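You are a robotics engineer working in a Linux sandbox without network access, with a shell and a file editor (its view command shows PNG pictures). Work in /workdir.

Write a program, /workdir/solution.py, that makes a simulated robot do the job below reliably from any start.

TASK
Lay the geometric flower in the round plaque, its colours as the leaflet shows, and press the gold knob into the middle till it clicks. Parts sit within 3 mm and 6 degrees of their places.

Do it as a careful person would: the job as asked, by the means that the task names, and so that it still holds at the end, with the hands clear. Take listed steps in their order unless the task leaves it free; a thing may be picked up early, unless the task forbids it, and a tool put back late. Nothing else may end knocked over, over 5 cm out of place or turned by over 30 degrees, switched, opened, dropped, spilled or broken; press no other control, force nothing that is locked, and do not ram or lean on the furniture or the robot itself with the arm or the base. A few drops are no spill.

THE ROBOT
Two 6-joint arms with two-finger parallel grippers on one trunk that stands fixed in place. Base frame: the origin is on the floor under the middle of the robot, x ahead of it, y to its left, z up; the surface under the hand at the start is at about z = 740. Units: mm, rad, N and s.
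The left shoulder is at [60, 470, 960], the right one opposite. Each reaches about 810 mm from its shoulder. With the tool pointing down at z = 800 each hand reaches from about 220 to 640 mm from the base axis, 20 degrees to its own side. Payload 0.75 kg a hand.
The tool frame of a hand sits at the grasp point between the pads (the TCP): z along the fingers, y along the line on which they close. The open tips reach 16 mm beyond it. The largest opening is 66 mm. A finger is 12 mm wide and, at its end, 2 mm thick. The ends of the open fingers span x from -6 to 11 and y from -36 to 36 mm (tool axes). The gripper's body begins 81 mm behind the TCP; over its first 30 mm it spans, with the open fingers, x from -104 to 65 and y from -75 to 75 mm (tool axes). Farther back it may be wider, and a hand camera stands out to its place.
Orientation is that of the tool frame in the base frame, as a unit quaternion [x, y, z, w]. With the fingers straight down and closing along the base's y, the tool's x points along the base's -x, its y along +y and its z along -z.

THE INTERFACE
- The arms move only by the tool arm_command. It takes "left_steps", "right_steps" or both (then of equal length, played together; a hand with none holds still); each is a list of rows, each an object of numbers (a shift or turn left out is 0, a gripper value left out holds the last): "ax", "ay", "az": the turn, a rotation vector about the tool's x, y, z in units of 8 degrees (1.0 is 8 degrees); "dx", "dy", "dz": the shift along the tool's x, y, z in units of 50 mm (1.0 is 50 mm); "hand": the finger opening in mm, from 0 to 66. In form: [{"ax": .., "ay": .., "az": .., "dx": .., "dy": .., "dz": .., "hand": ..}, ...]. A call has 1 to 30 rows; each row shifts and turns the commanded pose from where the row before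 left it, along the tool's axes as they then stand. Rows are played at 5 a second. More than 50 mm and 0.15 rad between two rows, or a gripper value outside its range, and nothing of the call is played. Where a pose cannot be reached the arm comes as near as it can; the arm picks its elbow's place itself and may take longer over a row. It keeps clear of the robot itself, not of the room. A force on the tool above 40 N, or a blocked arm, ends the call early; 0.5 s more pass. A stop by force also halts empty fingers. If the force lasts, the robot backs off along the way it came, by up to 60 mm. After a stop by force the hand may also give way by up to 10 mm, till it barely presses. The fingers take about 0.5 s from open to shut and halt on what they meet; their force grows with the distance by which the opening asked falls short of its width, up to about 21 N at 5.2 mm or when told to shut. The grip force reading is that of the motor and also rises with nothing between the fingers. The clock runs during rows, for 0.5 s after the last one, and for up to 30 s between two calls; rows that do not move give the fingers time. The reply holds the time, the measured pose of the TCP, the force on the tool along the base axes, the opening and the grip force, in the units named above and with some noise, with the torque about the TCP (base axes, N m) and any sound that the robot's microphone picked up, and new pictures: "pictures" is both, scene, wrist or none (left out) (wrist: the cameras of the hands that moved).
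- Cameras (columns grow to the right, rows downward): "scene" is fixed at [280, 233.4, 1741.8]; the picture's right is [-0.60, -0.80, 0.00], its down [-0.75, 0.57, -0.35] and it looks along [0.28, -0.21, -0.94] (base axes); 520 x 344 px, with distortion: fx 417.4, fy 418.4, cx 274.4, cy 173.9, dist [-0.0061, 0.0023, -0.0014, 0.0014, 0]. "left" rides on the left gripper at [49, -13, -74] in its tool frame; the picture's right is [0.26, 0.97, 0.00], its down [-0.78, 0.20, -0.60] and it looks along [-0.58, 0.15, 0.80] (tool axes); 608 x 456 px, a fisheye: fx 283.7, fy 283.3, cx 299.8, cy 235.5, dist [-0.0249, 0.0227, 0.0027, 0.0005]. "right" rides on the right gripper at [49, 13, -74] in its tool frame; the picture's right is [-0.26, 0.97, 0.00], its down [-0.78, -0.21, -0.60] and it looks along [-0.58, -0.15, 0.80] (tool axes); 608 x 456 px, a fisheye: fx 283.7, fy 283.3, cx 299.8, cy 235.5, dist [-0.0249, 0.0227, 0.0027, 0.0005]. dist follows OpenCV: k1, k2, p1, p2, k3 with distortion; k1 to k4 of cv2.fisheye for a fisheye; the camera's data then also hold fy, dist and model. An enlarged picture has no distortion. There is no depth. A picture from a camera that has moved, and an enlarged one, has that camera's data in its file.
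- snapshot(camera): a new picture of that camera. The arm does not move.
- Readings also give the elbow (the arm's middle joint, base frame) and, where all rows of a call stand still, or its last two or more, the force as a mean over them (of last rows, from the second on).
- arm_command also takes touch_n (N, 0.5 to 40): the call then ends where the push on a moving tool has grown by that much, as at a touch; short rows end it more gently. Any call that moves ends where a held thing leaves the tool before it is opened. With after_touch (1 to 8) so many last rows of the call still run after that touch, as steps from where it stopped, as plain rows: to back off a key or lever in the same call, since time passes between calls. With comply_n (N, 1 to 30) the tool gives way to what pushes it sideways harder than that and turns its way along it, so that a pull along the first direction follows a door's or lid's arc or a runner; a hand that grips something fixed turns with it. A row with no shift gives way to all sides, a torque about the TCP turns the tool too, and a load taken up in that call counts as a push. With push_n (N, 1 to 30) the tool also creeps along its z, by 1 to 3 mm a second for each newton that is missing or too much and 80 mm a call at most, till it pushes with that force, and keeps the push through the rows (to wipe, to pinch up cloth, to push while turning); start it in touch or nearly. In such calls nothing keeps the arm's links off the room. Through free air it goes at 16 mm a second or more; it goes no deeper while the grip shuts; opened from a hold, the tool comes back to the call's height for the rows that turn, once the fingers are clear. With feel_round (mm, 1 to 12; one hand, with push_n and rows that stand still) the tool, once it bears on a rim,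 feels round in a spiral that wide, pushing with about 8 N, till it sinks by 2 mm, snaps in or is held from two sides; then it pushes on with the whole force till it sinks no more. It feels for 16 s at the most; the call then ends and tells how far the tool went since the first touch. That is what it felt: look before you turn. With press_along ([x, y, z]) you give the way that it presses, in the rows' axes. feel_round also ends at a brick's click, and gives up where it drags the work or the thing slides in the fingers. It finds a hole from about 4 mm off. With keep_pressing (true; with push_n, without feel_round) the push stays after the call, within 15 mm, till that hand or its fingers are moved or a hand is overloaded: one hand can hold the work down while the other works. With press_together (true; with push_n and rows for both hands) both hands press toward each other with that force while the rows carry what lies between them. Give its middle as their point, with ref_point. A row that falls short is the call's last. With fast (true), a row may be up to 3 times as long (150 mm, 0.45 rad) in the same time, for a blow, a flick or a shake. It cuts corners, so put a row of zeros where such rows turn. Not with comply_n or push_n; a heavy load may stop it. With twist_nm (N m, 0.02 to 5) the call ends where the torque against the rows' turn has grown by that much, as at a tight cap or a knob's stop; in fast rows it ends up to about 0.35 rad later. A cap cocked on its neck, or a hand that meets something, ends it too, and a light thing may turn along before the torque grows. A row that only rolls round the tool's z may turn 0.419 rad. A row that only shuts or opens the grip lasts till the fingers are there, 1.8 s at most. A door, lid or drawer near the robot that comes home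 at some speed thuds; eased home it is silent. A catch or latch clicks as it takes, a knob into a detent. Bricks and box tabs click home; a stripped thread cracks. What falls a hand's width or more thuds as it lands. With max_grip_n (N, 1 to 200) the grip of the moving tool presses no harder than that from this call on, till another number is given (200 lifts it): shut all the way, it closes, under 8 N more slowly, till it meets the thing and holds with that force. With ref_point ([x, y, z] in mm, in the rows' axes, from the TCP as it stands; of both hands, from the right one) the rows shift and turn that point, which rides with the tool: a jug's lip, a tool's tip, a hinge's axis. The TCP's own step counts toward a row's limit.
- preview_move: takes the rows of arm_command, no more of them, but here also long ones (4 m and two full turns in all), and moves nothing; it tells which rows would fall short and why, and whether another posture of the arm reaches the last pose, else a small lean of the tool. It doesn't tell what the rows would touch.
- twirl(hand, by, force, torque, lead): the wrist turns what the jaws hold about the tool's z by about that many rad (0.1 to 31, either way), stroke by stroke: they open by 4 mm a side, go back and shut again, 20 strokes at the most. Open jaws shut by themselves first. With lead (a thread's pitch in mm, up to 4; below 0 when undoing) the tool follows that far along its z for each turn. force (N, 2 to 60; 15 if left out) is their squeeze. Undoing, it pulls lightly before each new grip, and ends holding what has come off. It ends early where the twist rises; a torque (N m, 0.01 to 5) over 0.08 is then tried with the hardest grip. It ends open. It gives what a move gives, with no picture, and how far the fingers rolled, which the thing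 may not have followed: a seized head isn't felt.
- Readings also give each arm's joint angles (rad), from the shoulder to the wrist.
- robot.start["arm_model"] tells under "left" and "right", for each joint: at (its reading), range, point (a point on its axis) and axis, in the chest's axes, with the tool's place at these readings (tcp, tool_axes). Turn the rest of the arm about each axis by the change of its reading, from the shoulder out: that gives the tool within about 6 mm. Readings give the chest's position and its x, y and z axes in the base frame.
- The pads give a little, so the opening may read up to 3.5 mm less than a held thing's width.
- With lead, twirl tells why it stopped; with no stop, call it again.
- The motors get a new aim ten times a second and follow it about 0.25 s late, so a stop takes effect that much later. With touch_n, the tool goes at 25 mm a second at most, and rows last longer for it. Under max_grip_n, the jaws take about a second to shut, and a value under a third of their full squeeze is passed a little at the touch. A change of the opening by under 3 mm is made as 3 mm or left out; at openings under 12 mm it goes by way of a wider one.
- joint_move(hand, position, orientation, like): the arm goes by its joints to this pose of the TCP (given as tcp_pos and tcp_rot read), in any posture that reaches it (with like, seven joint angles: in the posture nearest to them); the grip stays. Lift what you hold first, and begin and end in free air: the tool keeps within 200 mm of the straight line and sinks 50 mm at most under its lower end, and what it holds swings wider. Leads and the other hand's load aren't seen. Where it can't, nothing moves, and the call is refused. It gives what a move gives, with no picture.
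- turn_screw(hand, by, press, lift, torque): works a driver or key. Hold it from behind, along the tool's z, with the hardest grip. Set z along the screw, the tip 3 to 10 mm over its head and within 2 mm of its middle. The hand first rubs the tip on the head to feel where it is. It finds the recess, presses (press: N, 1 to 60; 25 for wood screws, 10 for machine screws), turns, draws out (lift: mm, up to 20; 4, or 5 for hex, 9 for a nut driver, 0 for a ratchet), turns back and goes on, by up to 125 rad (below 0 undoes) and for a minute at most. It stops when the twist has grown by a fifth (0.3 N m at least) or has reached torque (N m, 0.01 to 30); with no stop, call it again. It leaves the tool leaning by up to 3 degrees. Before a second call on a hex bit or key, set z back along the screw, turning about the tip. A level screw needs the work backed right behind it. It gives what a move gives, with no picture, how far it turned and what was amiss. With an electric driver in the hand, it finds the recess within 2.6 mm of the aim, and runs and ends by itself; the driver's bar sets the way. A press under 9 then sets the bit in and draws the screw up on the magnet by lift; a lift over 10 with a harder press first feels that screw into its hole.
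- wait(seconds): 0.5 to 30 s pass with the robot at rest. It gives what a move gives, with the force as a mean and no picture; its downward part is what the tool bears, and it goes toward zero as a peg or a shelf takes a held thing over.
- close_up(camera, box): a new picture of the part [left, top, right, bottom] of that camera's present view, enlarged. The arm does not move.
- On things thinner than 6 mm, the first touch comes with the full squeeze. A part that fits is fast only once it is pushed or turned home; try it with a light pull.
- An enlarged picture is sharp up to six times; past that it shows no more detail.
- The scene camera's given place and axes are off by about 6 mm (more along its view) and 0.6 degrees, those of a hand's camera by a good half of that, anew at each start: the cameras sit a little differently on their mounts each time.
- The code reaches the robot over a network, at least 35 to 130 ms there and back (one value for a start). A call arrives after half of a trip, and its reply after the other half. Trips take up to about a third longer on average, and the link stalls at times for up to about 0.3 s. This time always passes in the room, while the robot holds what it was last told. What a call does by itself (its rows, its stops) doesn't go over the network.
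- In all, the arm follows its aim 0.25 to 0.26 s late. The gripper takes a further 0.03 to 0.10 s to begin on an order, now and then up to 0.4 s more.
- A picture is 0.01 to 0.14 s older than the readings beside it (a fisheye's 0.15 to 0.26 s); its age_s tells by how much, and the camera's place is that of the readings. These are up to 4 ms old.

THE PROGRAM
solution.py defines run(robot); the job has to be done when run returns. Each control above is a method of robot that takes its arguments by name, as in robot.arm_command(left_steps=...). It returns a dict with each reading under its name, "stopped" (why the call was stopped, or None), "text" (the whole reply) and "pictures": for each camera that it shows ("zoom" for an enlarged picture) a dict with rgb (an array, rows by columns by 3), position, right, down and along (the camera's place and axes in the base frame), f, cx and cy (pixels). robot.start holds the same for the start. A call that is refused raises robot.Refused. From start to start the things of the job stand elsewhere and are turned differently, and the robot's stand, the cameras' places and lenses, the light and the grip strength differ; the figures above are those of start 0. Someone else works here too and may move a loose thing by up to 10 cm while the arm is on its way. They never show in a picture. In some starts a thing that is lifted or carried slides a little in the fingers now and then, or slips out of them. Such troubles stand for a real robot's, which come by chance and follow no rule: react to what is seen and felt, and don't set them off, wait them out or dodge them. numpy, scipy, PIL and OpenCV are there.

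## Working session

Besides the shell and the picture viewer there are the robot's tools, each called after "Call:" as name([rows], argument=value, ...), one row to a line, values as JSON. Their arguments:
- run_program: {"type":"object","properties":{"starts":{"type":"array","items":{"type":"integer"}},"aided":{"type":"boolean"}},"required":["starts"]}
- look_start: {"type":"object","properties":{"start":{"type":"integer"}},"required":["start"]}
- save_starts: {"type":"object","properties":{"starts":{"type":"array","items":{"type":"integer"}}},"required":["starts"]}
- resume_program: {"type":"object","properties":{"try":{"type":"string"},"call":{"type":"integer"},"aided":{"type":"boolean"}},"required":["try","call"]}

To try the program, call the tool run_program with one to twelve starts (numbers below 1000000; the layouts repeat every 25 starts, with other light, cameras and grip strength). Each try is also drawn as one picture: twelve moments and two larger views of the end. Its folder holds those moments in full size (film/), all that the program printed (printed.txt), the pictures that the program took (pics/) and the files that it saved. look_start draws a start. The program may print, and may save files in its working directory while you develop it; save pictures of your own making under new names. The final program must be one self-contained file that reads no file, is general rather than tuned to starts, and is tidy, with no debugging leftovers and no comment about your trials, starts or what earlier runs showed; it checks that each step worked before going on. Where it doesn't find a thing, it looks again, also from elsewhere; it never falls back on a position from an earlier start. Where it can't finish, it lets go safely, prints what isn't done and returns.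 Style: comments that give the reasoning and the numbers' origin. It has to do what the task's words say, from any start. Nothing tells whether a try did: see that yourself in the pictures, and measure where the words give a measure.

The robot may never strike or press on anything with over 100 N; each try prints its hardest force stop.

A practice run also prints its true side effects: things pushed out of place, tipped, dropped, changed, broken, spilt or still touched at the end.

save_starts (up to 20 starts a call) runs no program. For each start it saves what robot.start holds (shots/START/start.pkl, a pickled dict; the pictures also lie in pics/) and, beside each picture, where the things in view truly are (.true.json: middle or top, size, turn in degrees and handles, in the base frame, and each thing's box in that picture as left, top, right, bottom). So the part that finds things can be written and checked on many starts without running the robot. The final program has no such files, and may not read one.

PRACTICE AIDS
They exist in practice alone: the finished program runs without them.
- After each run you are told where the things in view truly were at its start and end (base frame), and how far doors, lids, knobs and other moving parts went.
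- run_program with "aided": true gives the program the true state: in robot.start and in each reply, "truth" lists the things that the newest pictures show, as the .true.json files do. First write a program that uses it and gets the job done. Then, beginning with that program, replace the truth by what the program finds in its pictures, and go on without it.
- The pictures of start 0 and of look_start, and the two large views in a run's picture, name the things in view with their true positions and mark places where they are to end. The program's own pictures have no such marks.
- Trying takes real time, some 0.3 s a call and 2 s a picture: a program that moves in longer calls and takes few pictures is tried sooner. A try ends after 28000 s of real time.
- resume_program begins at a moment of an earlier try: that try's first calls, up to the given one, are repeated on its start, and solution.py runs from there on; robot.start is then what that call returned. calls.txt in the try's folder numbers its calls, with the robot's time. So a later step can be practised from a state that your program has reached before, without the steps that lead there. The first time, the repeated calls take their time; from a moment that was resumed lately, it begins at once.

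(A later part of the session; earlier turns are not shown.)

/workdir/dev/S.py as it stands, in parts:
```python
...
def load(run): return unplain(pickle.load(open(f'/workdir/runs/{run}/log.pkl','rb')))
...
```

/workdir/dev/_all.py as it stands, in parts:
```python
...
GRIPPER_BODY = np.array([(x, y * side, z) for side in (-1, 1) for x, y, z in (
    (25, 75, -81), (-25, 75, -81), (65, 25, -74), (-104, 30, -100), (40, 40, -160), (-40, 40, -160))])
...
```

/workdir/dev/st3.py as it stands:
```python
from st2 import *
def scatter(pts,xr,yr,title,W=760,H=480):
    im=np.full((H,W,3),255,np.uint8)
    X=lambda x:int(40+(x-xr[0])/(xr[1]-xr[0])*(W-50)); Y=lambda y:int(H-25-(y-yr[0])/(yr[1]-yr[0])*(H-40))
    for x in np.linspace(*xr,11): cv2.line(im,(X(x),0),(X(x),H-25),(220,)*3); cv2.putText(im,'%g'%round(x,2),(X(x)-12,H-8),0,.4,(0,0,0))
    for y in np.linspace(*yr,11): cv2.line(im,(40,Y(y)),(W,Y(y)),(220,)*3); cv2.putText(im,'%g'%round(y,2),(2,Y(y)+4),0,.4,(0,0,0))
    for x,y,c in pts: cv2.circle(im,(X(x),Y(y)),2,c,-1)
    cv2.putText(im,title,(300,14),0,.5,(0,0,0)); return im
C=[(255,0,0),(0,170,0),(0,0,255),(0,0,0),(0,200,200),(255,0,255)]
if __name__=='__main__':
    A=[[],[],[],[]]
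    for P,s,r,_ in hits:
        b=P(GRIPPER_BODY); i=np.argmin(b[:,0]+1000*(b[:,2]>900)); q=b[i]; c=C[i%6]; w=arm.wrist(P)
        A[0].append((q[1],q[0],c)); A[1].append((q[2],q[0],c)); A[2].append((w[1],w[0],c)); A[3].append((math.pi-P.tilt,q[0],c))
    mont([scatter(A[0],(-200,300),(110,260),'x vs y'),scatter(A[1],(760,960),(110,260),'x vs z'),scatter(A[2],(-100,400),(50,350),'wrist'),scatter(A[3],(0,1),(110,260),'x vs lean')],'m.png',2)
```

View /workdir/dev/m.png

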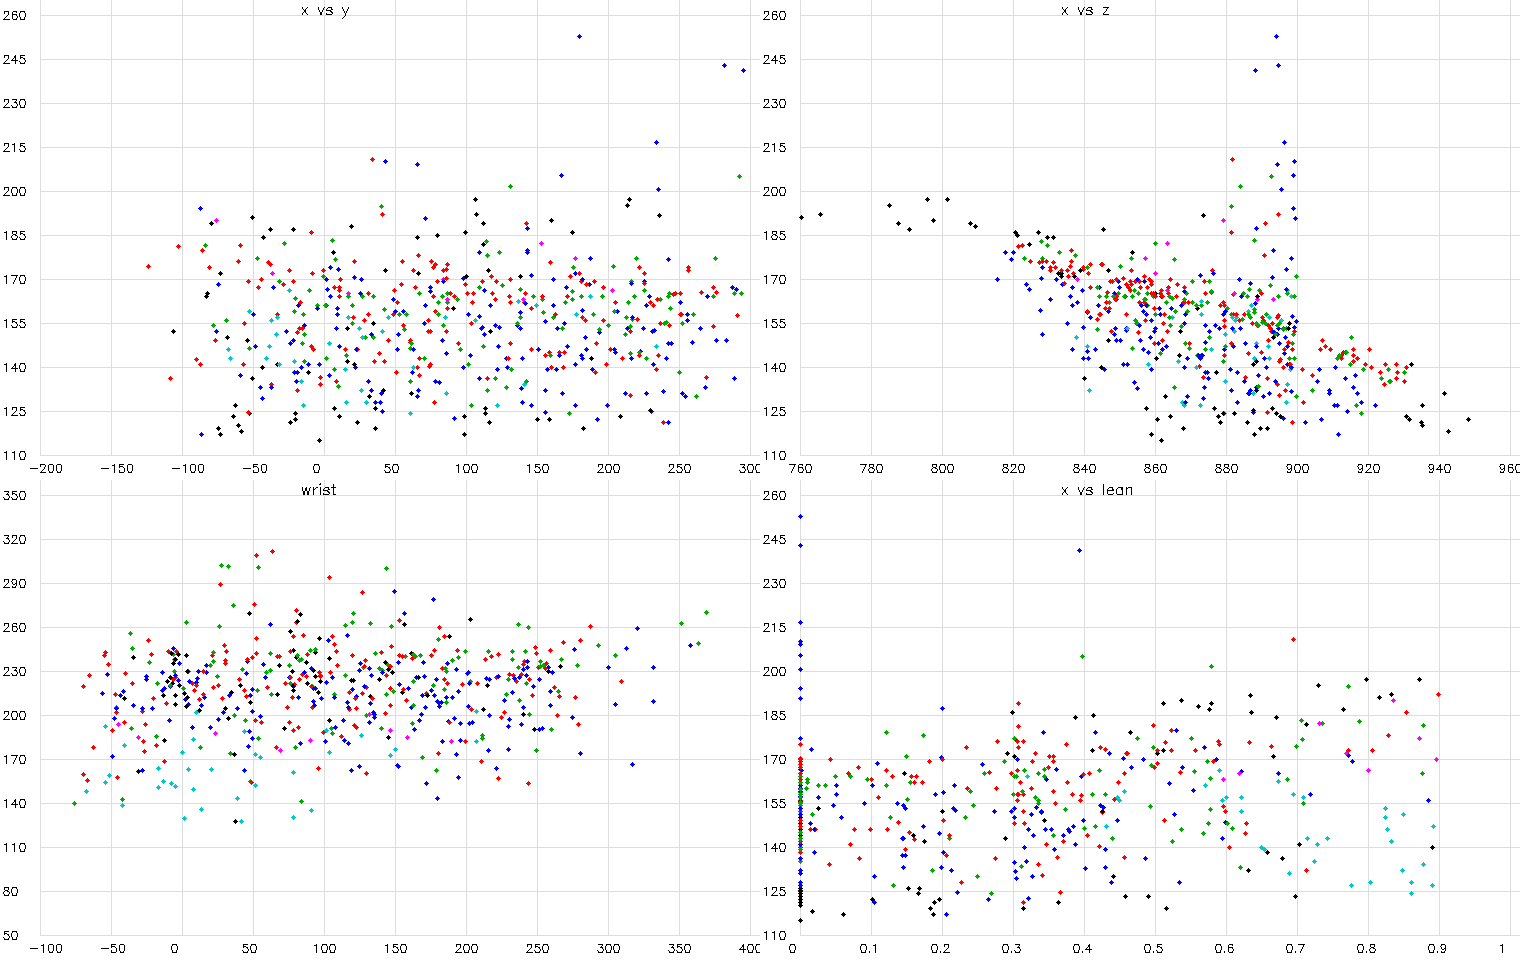

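```bash
cd /workdir/dev; cat > st4.py <<'E'
from st3 import *
RR=np.array([h[0].R for h in hits]); PP=np.array([h[0].p for h in hits])
RF=np.array([h.R for h in free]); PF=np.array([h.p for h in free])
def clear(R,P,pts,rad,X0,Z0):
    w=np.einsum('nij,kj->nki',R,pts)+P[:,None]
    dx,dz=w[...,0]-X0,w[...,2]-Z0
    d=np.hypot(np.maximum(dx,0),np.maximum(dz,0))+np.minimum(np.maximum(dx,dz),0)
    return (d-rad).min(1),(d-rad).argmin(1)
def sym(a): return np.vstack([a,a*[1,-1,1]])
base=GRIPPER_BODY[6:]
if __name__=='__main__':
    f=least_squares(lambda v: clear(RR,PP,GRIPPER_BODY,v[0],v[1],v[2])[0],[50,140,800],loss='soft_l1',f_scale=3); print(f.x,np.percentile(f.fun,[0,2,10,50,90,98,100]))
    rng=np.random.default_rng(0); best=None
    for n in (3,4,5,6,8):
      best=None
      for t in range(25):
        init=np.array([(0,55,-90),(45,10,-74),(-80,10,-110),(0,30,-20),(0,0,-160),(0,40,-50),(-40,20,-100),(20,20,-120)],float)[:n]+rng.normal(0,10,(n,3))
        v0=np.r_[init.ravel(),rng.uniform(30,55,n),150,800]
        def res(v):
            pts=sym(v[:3*n].reshape(n,3)); rad=np.tile(v[3*n:4*n],2)
            return np.r_[clear(RR,PP,pts,rad,*v[-2:])[0],np.minimum(0,clear(RF,PF,pts,rad,*v[-2:])[0]),(v-v0)/100]
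        f=least_squares(res,v0,loss='soft_l1',f_scale=2,max_nfev=80)
        if best is None or f.cost<best.cost: best=f
      v=best.x; print(n,round(best.cost),v[-2:],np.percentile(best.fun[:len(RR)],[0,2,10,50,90,98,100])); print(np.c_[v[:3*n].reshape(n,3),v[3*n:4*n],np.bincount(clear(RR,PP,sym(v[:3*n].reshape(n,3)),np.tile(v[3*n:4*n],2),*v[-2:])[1]%n,minlength=n)])
E
time python3 st4.py
```

```text
[ 1730.91 -1423.89   161.75] [-40.27 -26.54 -16.76   0.25   9.13  18.71  43.53]
3 2399 [140.16 815.8 ] [-12.1   -8.57  -5.38   0.19   5.25   8.95  18.24]
[[   1.56   33.02  -77.82   82.83  284.  ]
 [   0.21   30.31  -16.67   63.37  247.  ]
 [-111.47  -23.45 -115.31   39.68   34.  ]]
4 1624 [162.17 824.34] [-9.68 -6.95 -4.32  0.1   3.51  8.63 20.32]
[[   2.54   37.14  -85.61   56.34  139.  ]
 [   0.09   34.27  -47.31   50.02  242.  ]
 [-100.05   17.99 -111.78   28.98   34.  ]
 [   1.86   31.32   -2.82   33.    150.  ]]
5 2133 [144.35 818.04] [-12.44  -8.89  -5.2    0.17   4.52   7.04  10.17]
[[   0.93   35.89  -76.58   75.86  257.  ]
 [  73.31    3.2   -80.36   28.73   25.  ]
 [-108.68   22.27 -114.74   37.95   34.  ]
 [   0.04   30.01  -17.28   59.21  249.  ]
 [  -2.71   -4.59 -175.84   52.77    0.  ]]
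6 1160 [163.1  823.71] [-8.49 -6.48 -3.53  0.04  2.85  4.28  6.84]
[[  -1.16   53.98  -87.25   43.14   74.  ]
 [  63.57    9.14  -78.7    17.86   38.  ]
 [-100.14   16.17 -111.31   28.9    32.  ]
 [   1.91   31.5    -1.7    31.86  153.  ]
 [   8.53   -9.07 -164.73   48.61    1.  ]
 [   0.42   34.99  -46.54   48.78  267.  ]]
8 1160 [162.49 823.38] [-8.48 -6.48 -3.5   0.05  2.84  4.24  6.89]
[[  -1.29   54.26  -87.37   43.64   75.  ]
 [  63.98    9.29  -78.63   18.14   37.  ]
 [-101.11  -15.98 -111.7    28.74   31.  ]
 [   1.92   31.52   -1.65   32.49  153.  ]
 [   1.85    7.26 -173.14   56.83    1.  ]
 [   0.43   35.03  -46.49   49.39  268.  ]
 [ -38.53   10.06  -98.78   39.37    0.  ]
 [   8.13   17.56 -104.98   35.13    0.  ]]
real	1m15.685s
user	2m28.384s
sys	0m0.112s
```

```bash
cd /workdir; for r in 067_start165 067_start171 066_start156 066_start161; do echo $r; grep joint_move runs/$r/calls.txt | awk '{printf "%s ", $1}'; echo; done; cat dev/src/20_shapes.py; cat dev/inj2.py; cd dev; cat > fs2.py <<'E'
from S import *
F=[]
for d in sorted(glob.glob('/workdir/runs/0[56]*/log.pkl'))[-45:]:
    L=pickle.load(open(d,'rb'))
    for e in L:
        if e['tag']=='steer' and e['force'] is None: F.append(np.r_[e['F'],e['read'][2]-e['goal'][2],e['stretch']])
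F=np.array(F); print(len(F))
print('Fz',np.percentile(F[:,2],[0,.1,1,10,50,90,99,99.9,100])); print('|F|',np.percentile(np.linalg.norm(F[:,:3],axis=1),[50,90,99,99.9,100]))
print(F[F[:,2]>10])
E
python3 fs2.py
```

```text
067_start165
4 6 37 63 96 98 269 367 378 490 539 559 612 615 
067_start171
4 6 35 61 96 98 175 213 250 364 541 564 620 638 695 697 
066_start156
4 6 36 61 95 97 270 385 419 505 555 575 628 630 
066_start161
4 6 36 63 97 99 260 352 494 532 551 607 609 
# ---------------------------------------------------------------- The plaque

def mirrored(half):
    """Anticlockwise outline from its upper half, which starts and ends on the x axis."""
    half = np.array(half, float)
    return np.vstack([half, half[-2:0:-1] * [1, -1]])


def regular(radius, corners, phase=0.0):
    a = phase + np.arange(corners) * 2 * math.pi / corners
    return radius * np.c_[np.cos(a), np.sin(a)]


def edge_normals(outline):
    along = unit(np.roll(outline, -1, 0) - outline)
    return np.c_[along[:, 1], -along[:, 0]]


def grown(outline, by):
    """The outline with each edge moved outward."""
    n = edge_normals(outline)
    before = np.roll(n, 1, 0)
    return outline + by * (n + before) / (1 + (n * before).sum(1, keepdims=True))


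def lifted(xy, z=0.0):
    return np.c_[xy, np.full(len(xy), z)]


def along_edge(a, b, pitch, margin):
    """Points on a line, kept off its ends, where corners blur the edge."""
    length = np.linalg.norm(b - a)
    count = max(1, int((length - 2 * margin) / pitch) + 1)
    s = np.linspace(margin, length - margin, count) if count > 1 else np.array([length / 2])
    return a + s[:, None] * (b - a) / length


# The table's height is the task's. All other sizes are the kit's own, measured in enlarged pictures.
# The plaque's frame is in the middle of its top, with x through a slim pocket.
TABLE_Z = 740.0
PLAQUE_RADIUS, PLAQUE_HEIGHT, POCKET_DEPTH = 124.0, 22.0, 6.0
PLAQUE_Z = TABLE_Z + PLAQUE_HEIGHT
SLIM_POCKET = mirrored([(28.64, 0), (19.18, 8.45), (8.02, 13.01), (-8.02, 13.01), (-19.18, 8.45), (-28.64, 0)])
WIDE_POCKET = mirrored([(20.45, 0), (15.31, 11.26), (7.1, 18.44), (-7.1, 18.44), (-36.83, 0)])
KNOB_HOLE = regular(14.89, 12, math.pi / 12)
SLIM_RING, WIDE_RING = 51.52, 95.2
SIXTH = math.pi / 3
# Outline and place of six slim pockets, of six wide ones between and beyond them, and of the knob's hole.
POCKETS = ([(SLIM_POCKET, Pose.flat(*level(k * SIXTH) * SLIM_RING, k * SIXTH)) for k in range(6)]
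           + [(WIDE_POCKET, Pose.flat(*level((k + .5) * SIXTH) * WIDE_RING, (k + .5) * SIXTH)) for k in range(6)]
           + [(KNOB_HOLE, Pose())])
_read = read_leaflet
def read_leaflet(table):
    for choice in (1, 2, 3, 0):
        for arm in table.arms: table.park(arm, choice)
    return _read(table)
_pick = pick; COUNT = [0, 0]
def pick(table, arm, kind, pose, grasp):
    COUNT[0] += 1
    if COUNT[0] in (1, 9):
        note('INJECT drift'); arm.aim = arm.aim.shifted([-14, 5 * arm.sign, 4])
    if apart(pose.p, arm.shoulder) > 660 and COUNT[1] < 2:
        COUNT[1] += 1
        note('INJECT overreach'); out = level(arm.bearing(pose.p))
        arm.aim = arm.aim.shifted(-16 * out)
        play({arm: [arm.aim.shifted(out * d + EZ * 5) for d in range(8, 90, 8)]}, rest=3)
    return _pick(table, arm, kind, pose, grasp)
9350
Fz [-7.  -4.  -3.5 -2.6  0.5  1.7  2.4  6.4 17.7]
|F| [ 3.31  7.58 10.19 11.66 19.47]
[[ -4.6    2.4   12.2  -15.42  -8.13  -6.67 501.77]
 [ -7.4    3.3   17.7  -14.22  -8.43  -6.67 501.77]
 [  6.3    2.7   10.3   11.28   5.89   9.2  515.44]
 [  5.7    1.9   12.2   11.58   5.69   9.2  515.44]
 [  4.9    1.6   13.5   10.48   5.49   9.   515.44]]
```

```bash
cd /workdir; sed -n '484,496p;355,385p' runs/067_start165/calls.txt | awk '{printf "%s:%s:%s ", $1,$2,substr($4,1,5)} END{print ""}'; sed -n '555,645p' runs/067_start171/calls.txt | awk '{printf "%s:%s:%s ", $1,$2,substr($4,1,5)} END{print ""}'
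cat > solution.py <<'E'
def run(robot):
    print("\n".join(l for l in robot.start["text"].split("\n") if not l.startswith(("chest","taken"))and "it has an f" not in l))
E
```

```text
355:573.6:arm_c 356:575.0:arm_c 357:575.7:arm_c 358:576.6:arm_c 359:578.1:arm_c 360:580.7:arm_c 361:582.9:arm_c 362:584.6:arm_c 363:586.0:arm_c 364:587.4:arm_c 365:589.3:arm_c 366:592.5:arm_c 367:593.3:joint 368:593.3:snaps 369:593.6:close 370:593.7:snaps 371:593.8:close 372:594.1:close 373:594.5:close 374:596.9:arm_c 375:600.7:arm_c 376:600.8:snaps 377:606.0:arm_c 378:606.7:joint 379:608.9:arm_c 380:610.9:arm_c 381:610.9:snaps 382:612.6:arm_c 383:614.4:arm_c 384:614.4:snaps 385:616.1:arm_c 484:772.5:arm_c 485:774.4:arm_c 486:778.4:arm_c 487:778.5:snaps 488:779.5:arm_c 489:782.7:arm_c 490:783.4:joint 491:783.5:snaps 492:783.7:close 493:783.9:snaps 494:783.9:close 495:784.1:close 496:784.6:close 
555:870.4:arm_c 556:872.4:arm_c 557:873.8:arm_c 558:875.2:arm_c 559:876.5:arm_c 560:877.9:arm_c 561:878.9:arm_c 562:880.9:arm_c 563:884.6:arm_c 564:885.4:joint 565:885.5:snaps 566:885.7:close 567:885.8:snaps 568:885.9:close 569:886.0:close 570:886.5:close 571:889.0:arm_c 572:892.2:arm_c 573:892.3:snaps 574:894.9:arm_c 575:896.4:arm_c 576:898.0:arm_c 577:898.1:snaps 578:901.7:arm_c 579:903.5:arm_c 580:904.8:arm_c 581:906.2:arm_c 582:907.6:arm_c 583:910.1:arm_c 584:911.1:arm_c 585:913.0:arm_c 586:916.2:arm_c 587:916.3:close 588:916.7:snaps 589:918.2:arm_c 590:919.8:arm_c 591:919.8:close 592:920.2:snaps 593:922.1:arm_c 594:923.5:arm_c 595:924.8:arm_c 596:927.0:arm_c 597:928.8:arm_c 598:930.2:arm_c 599:930.2:close 600:930.8:snaps 601:932.4:arm_c 602:934.0:arm_c 603:934.0:close 604:934.5:snaps 605:935.9:arm_c 606:937.3:arm_c 607:938.7:arm_c 608:940.0:arm_c 609:941.6:arm_c 610:943.4:arm_c 611:945.6:arm_c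 612:947.1:arm_c 613:948.5:arm_c 614:949.5:arm_c 615:951.3:arm_c 616:954.0:arm_c 617:954.1:snaps 618:956.0:arm_c 619:960.0:arm_c 620:960.8:joint 621:960.8:snaps 622:961.1:close 623:961.2:snaps 624:961.3:close 625:961.5:close 626:962.0:close 627:964.5:arm_c 628:967.5:arm_c 629:967.5:snaps 630:969.4:arm_c 631:970.8:arm_c 632:972.3:arm_c 633:973.7:arm_c 634:975.1:arm_c 635:976.5:arm_c 636:978.0:arm_c 637:982.0:arm_c 638:982.8:joint 639:982.9:snaps 640:983.1:close 641:983.2:snaps 642:983.3:close 643:983.5:close 644:984.0:close 645:984.4:snaps 
```

```bash
cd /workdir; sed -n '335,356p' runs/067_start165/calls.txt | awk '{printf "%s:%s:%s ", $1,$2,substr($4,1,5)} END{print ""}'; cd dev; P=../runs/067_start171/pics; ls $P | grep png | awk -F_ '$1>600 && $1<730' | tr '\n' ' '
```

```text
335:552.6:arm_c 336:552.7:close 337:552.8:snaps 338:554.4:arm_c 339:556.0:arm_c 340:556.0:close 341:556.2:snaps 342:558.2:arm_c 343:559.5:arm_c 344:561.1:arm_c 345:563.3:arm_c 346:565.2:arm_c 347:566.9:arm_c 348:568.6:arm_c 349:570.0:arm_c 350:570.1:close 351:570.2:snaps 352:572.0:arm_c 353:572.1:close 354:572.2:snaps 355:573.6:arm_c 356:575.0:arm_c 
604_left.png 615_scene.png 616_zoom.png 617_scene.png 618_zoom.png 619_zoom.png 620_zoom.png 623_left.png 627_left.png 637_zoom.png 638_left.png 641_zoom.png 642_left.png 649_zoom.png 650_left.png 654_zoom.png 655_left.png 668_left.png 672_scene.png 673_zoom.png 674_scene.png 675_zoom.png 676_zoom.png 677_zoom.png 680_right.png 690_scene.png 691_zoom.png 692_scene.png 693_zoom.png 694_zoom.png 695_zoom.png 696_scene.png 697_zoom.png 698_scene.png 699_zoom.png 700_zoom.png 701_zoom.png 707_left.png 711_right.png 
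```

Call:
resume_program(try="067_start165", call=357)

```text
start 165: the program ran to its end; ended at 576 s after 0 calls; force stops 0; side effects: petal is still touched; picture: runs/073_start165/film.png
truly, at the start (base frame, mm): round plaque middle [540.0, 0.0, 751.0], turned 175.0 degrees; yellow petal middle [478.0, 319.0, 754.0], turned 7.0 degrees; teal petal middle [478.0, 255.0, 754.0], turned -5.0 degrees; yellow petal middle [579.0, 303.0, 754.0], turned -41.0 degrees; teal petal middle [478.0, 191.0, 754.0], turned 3.0 degrees; yellow petal middle [564.0, 191.0, 754.0], turned -2.0 degrees; teal petal middle [639.0, 320.0, 754.0], turned 80.0 degrees; blue petal middle [512.0, -197.0, 754.0], turned 120.0 degrees; green petal middle [497.0, -267.0, 754.0], turned 175.0 degrees; blue petal middle [587.0, -371.0, 754.0], turned -141.0 degrees; green petal middle [461.0, -361.0, 754.0], turned -150.0 degrees; blue petal middle [660.0, -221.0, 754.0], turned -11.0 degrees; green petal middle [583.0, -268.0, 754.0], turned 4.0 degrees; gold knob middle [632.0, 201.0, 756.0], turned 34.0 degrees; slim petal board middle [548.0, 255.0, 743.0], turned -90.0 degrees
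truly, at the end (base frame, mm): round plaque middle [361.0, -11.0, 751.0], turned 173.0 degrees; yellow petal middle [381.0, -59.0, 765.0], turned -66.0 degrees; teal petal middle [412.0, -18.0, 765.0], turned 174.0 degrees; yellow petal middle [392.0, 30.0, 765.0], turned 54.0 degrees; teal petal middle [330.0, -53.0, 765.0], turned -127.0 degrees; yellow petal middle [309.0, -6.0, 765.0], turned 174.0 degrees; teal petal middle [340.0, 37.0, 765.0], turned -66.0 degrees; blue petal middle [431.0, -63.0, 765.0], turned -37.0 degrees; green petal middle [497.0, -267.0, 754.0], turned 175.0 degrees; blue petal middle [371.0, 76.0, 765.0], turned 84.0 degrees; green petal middle [461.0, -361.0, 754.0], turned -150.0 degrees; blue petal middle [274.0, -51.0, 776.0], turned -156.0 degrees; green petal middle [583.0, -268.0, 754.0], turned 4.0 degrees; gold knob middle [632.0, 201.0, 756.0], turned 33.0 degrees; wide petal board middle [542.0, -267.0, 743.0], turned -90.0 degrees; slim petal board middle [548.0, 255.0, 743.0], turned -90.0 degrees
time_s: 575.7
left_tcp_pos: [278.8, 470.0, 1036.7]
left_tcp_rot: [-0.003, 1.0, 0.001, -0.006]
left_contact_force: [0.5, -0.2, 0.4]
left_wrist_torque: [-0.01, -0.03, -0.01]
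left_width: 65.9
left_grip_force: 0.0
left_joint angles: [0.002, -0.454, 0.0, 2.089, -0.002, 1.518, 0.005]
left_elbow: [-18.0, 469.9, 1256.0]
right_tcp_pos: [278.6, -53.9, 795.0]
right_tcp_rot: [-0.254, 0.879, -0.055, -0.399]
right_contact_force: [-0.8, -1.8, 0.8]
right_wrist_torque: [-0.05, 0.03, 0.01]
right_width: 36.6
right_grip_force: 30.1
right_joint angles: [0.932, 1.225, 0.0, 0.6, 0.419, 2.04, 0.415]
right_elbow: [239.9, -227.0, 1004.9]
right hand out of reach, approached as far as the arm can: row 1 (row 1: joint 2 at its end (1 is at the shoulder); short by 4.0 mm and 0.017 rad)
right joints allow a turn about the tool's z of: [2.618, -3.316]
```

```bash
cd /workdir/dev; P=../runs/067_start171/pics; python3 mont.py 3 1.3 $P/623_left.png $P/638_left.png $P/642_left.png $P/655_left.png $P/668_left.png $P/680_right.png;  sed -n 1,75p src/40_parts.py
```

```text
# ---------------------------------------------------------------- The parts

PART_HEIGHT, BEVEL = 16.6, 0.25
FREE = 1e3  # the spread of something that is not known


class Kind:
    """A sort of part: an upright prism with its origin in the middle of its bottom, between its flats.

    It looks the same after a turn by 2 pi / turns. sunk is what shows of it above its pocket.
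    """

    def __init__(self, name, colour, outline, turns, height=PART_HEIGHT):
        self.name, self.colour, self.outline, self.turns, self.height = name, colour, outline, turns, height
        self.top = lifted(grown(outline, -BEVEL), height)
        self.round = turns > 2
        self.width = np.ptp(outline[:, 1])
        self.normals = edge_normals(outline)
        if height == PART_HEIGHT:
            self.sunk = type(self)(name, colour, outline, turns, height - POCKET_DEPTH)

    def silhouette(self, eye):
        """Corners of its outline as seen from a point, both in its own frame."""
        facing = ((eye[:2] - self.outline) * self.normals).sum(1) > 0
        corners = []
        for k, (bottom, top) in enumerate(zip(lifted(self.outline), self.top)):
            corners.append(bottom if facing[k - 1] else top)
            if facing[k] != facing[k - 1]:
                corners.append(bottom if facing[k] else top)
        return np.array(corners)

    def edges(self, eye):
        """Points on the edges that show from there, and their directions."""
        corners = self.silhouette(eye)
        sides = zip(corners, np.roll(corners, -1, 0))
        return np.array([(p, unit(b - a)) for a, b in sides for p in along_edge(a, b, 1.5, 1.0)]).transpose(1, 0, 2)


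class Knob(Kind):
    """A cylinder with a dome, which is the cap of a ball."""

    DOME, BALL = 4.4, 23.7
    RING = lifted(regular(1.0, 48))

    def edges(self, eye):
        """Its wall mirrors what is around it and hardly shows. The dome's rim shows all round, and tells the tilt."""
        centre = EZ * (self.height + self.DOME - self.BALL)
        ahead, up = self.RING @ eye, eye[2] - centre[2]
        # Seen from low down, the dome hides its far rim.
        horizon = np.arctan2(ahead, up) + np.arccos(np.minimum(1, self.BALL / np.hypot(ahead, up)))
        slope = np.minimum(horizon, math.asin((self.width / 2 - BEVEL) / self.BALL))[:, None]
        rim = centre + self.BALL * (self.RING * np.sin(slope) + EZ * np.cos(slope))
        foot = self.RING[(ahead > (self.width + np.linalg.norm(eye[:2])) / 2) & (self.height == PART_HEIGHT)]
        return (np.vstack([rim, self.width / 2 * foot]),
                np.vstack([unit(np.roll(rim, -1, 0) - np.roll(rim, 1, 0)), np.cross(EZ, foot)]))


# A petal is half a millimetre smaller all round than its pocket.
SLIM, WIDE = grown(SLIM_POCKET, -0.5), grown(WIDE_POCKET, -0.5)
YELLOW = Kind("yellow petal", "yellow", SLIM, 2)
TEAL = Kind("teal petal", "teal", SLIM, 2)
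BLUE = Kind("blue petal", "blue", WIDE, 1)
GREEN = Kind("green petal", "green", WIDE, 1)
KNOB = Knob("gold knob", "yellow", regular(14.05, 32, math.pi / 32), 32)
PETALS = (YELLOW, TEAL, BLUE, GREEN)
KINDS = PETALS + (KNOB,)
SAME_PLACE = SLIM[:, 1].max() * 2 - 1  # two parts cannot lie nearer to each other than a slim petal is wide


def colour_margin(rgb, white, colour):
    """How far each pixel lies inside a part's range of colour (below 0: outside).

    Ratios of channels don't change with shade. The bounds run between the parts and the nearest
    other things: wood and olive tiles for yellow, the grey-blue table, the pale green tiles.
    """
```

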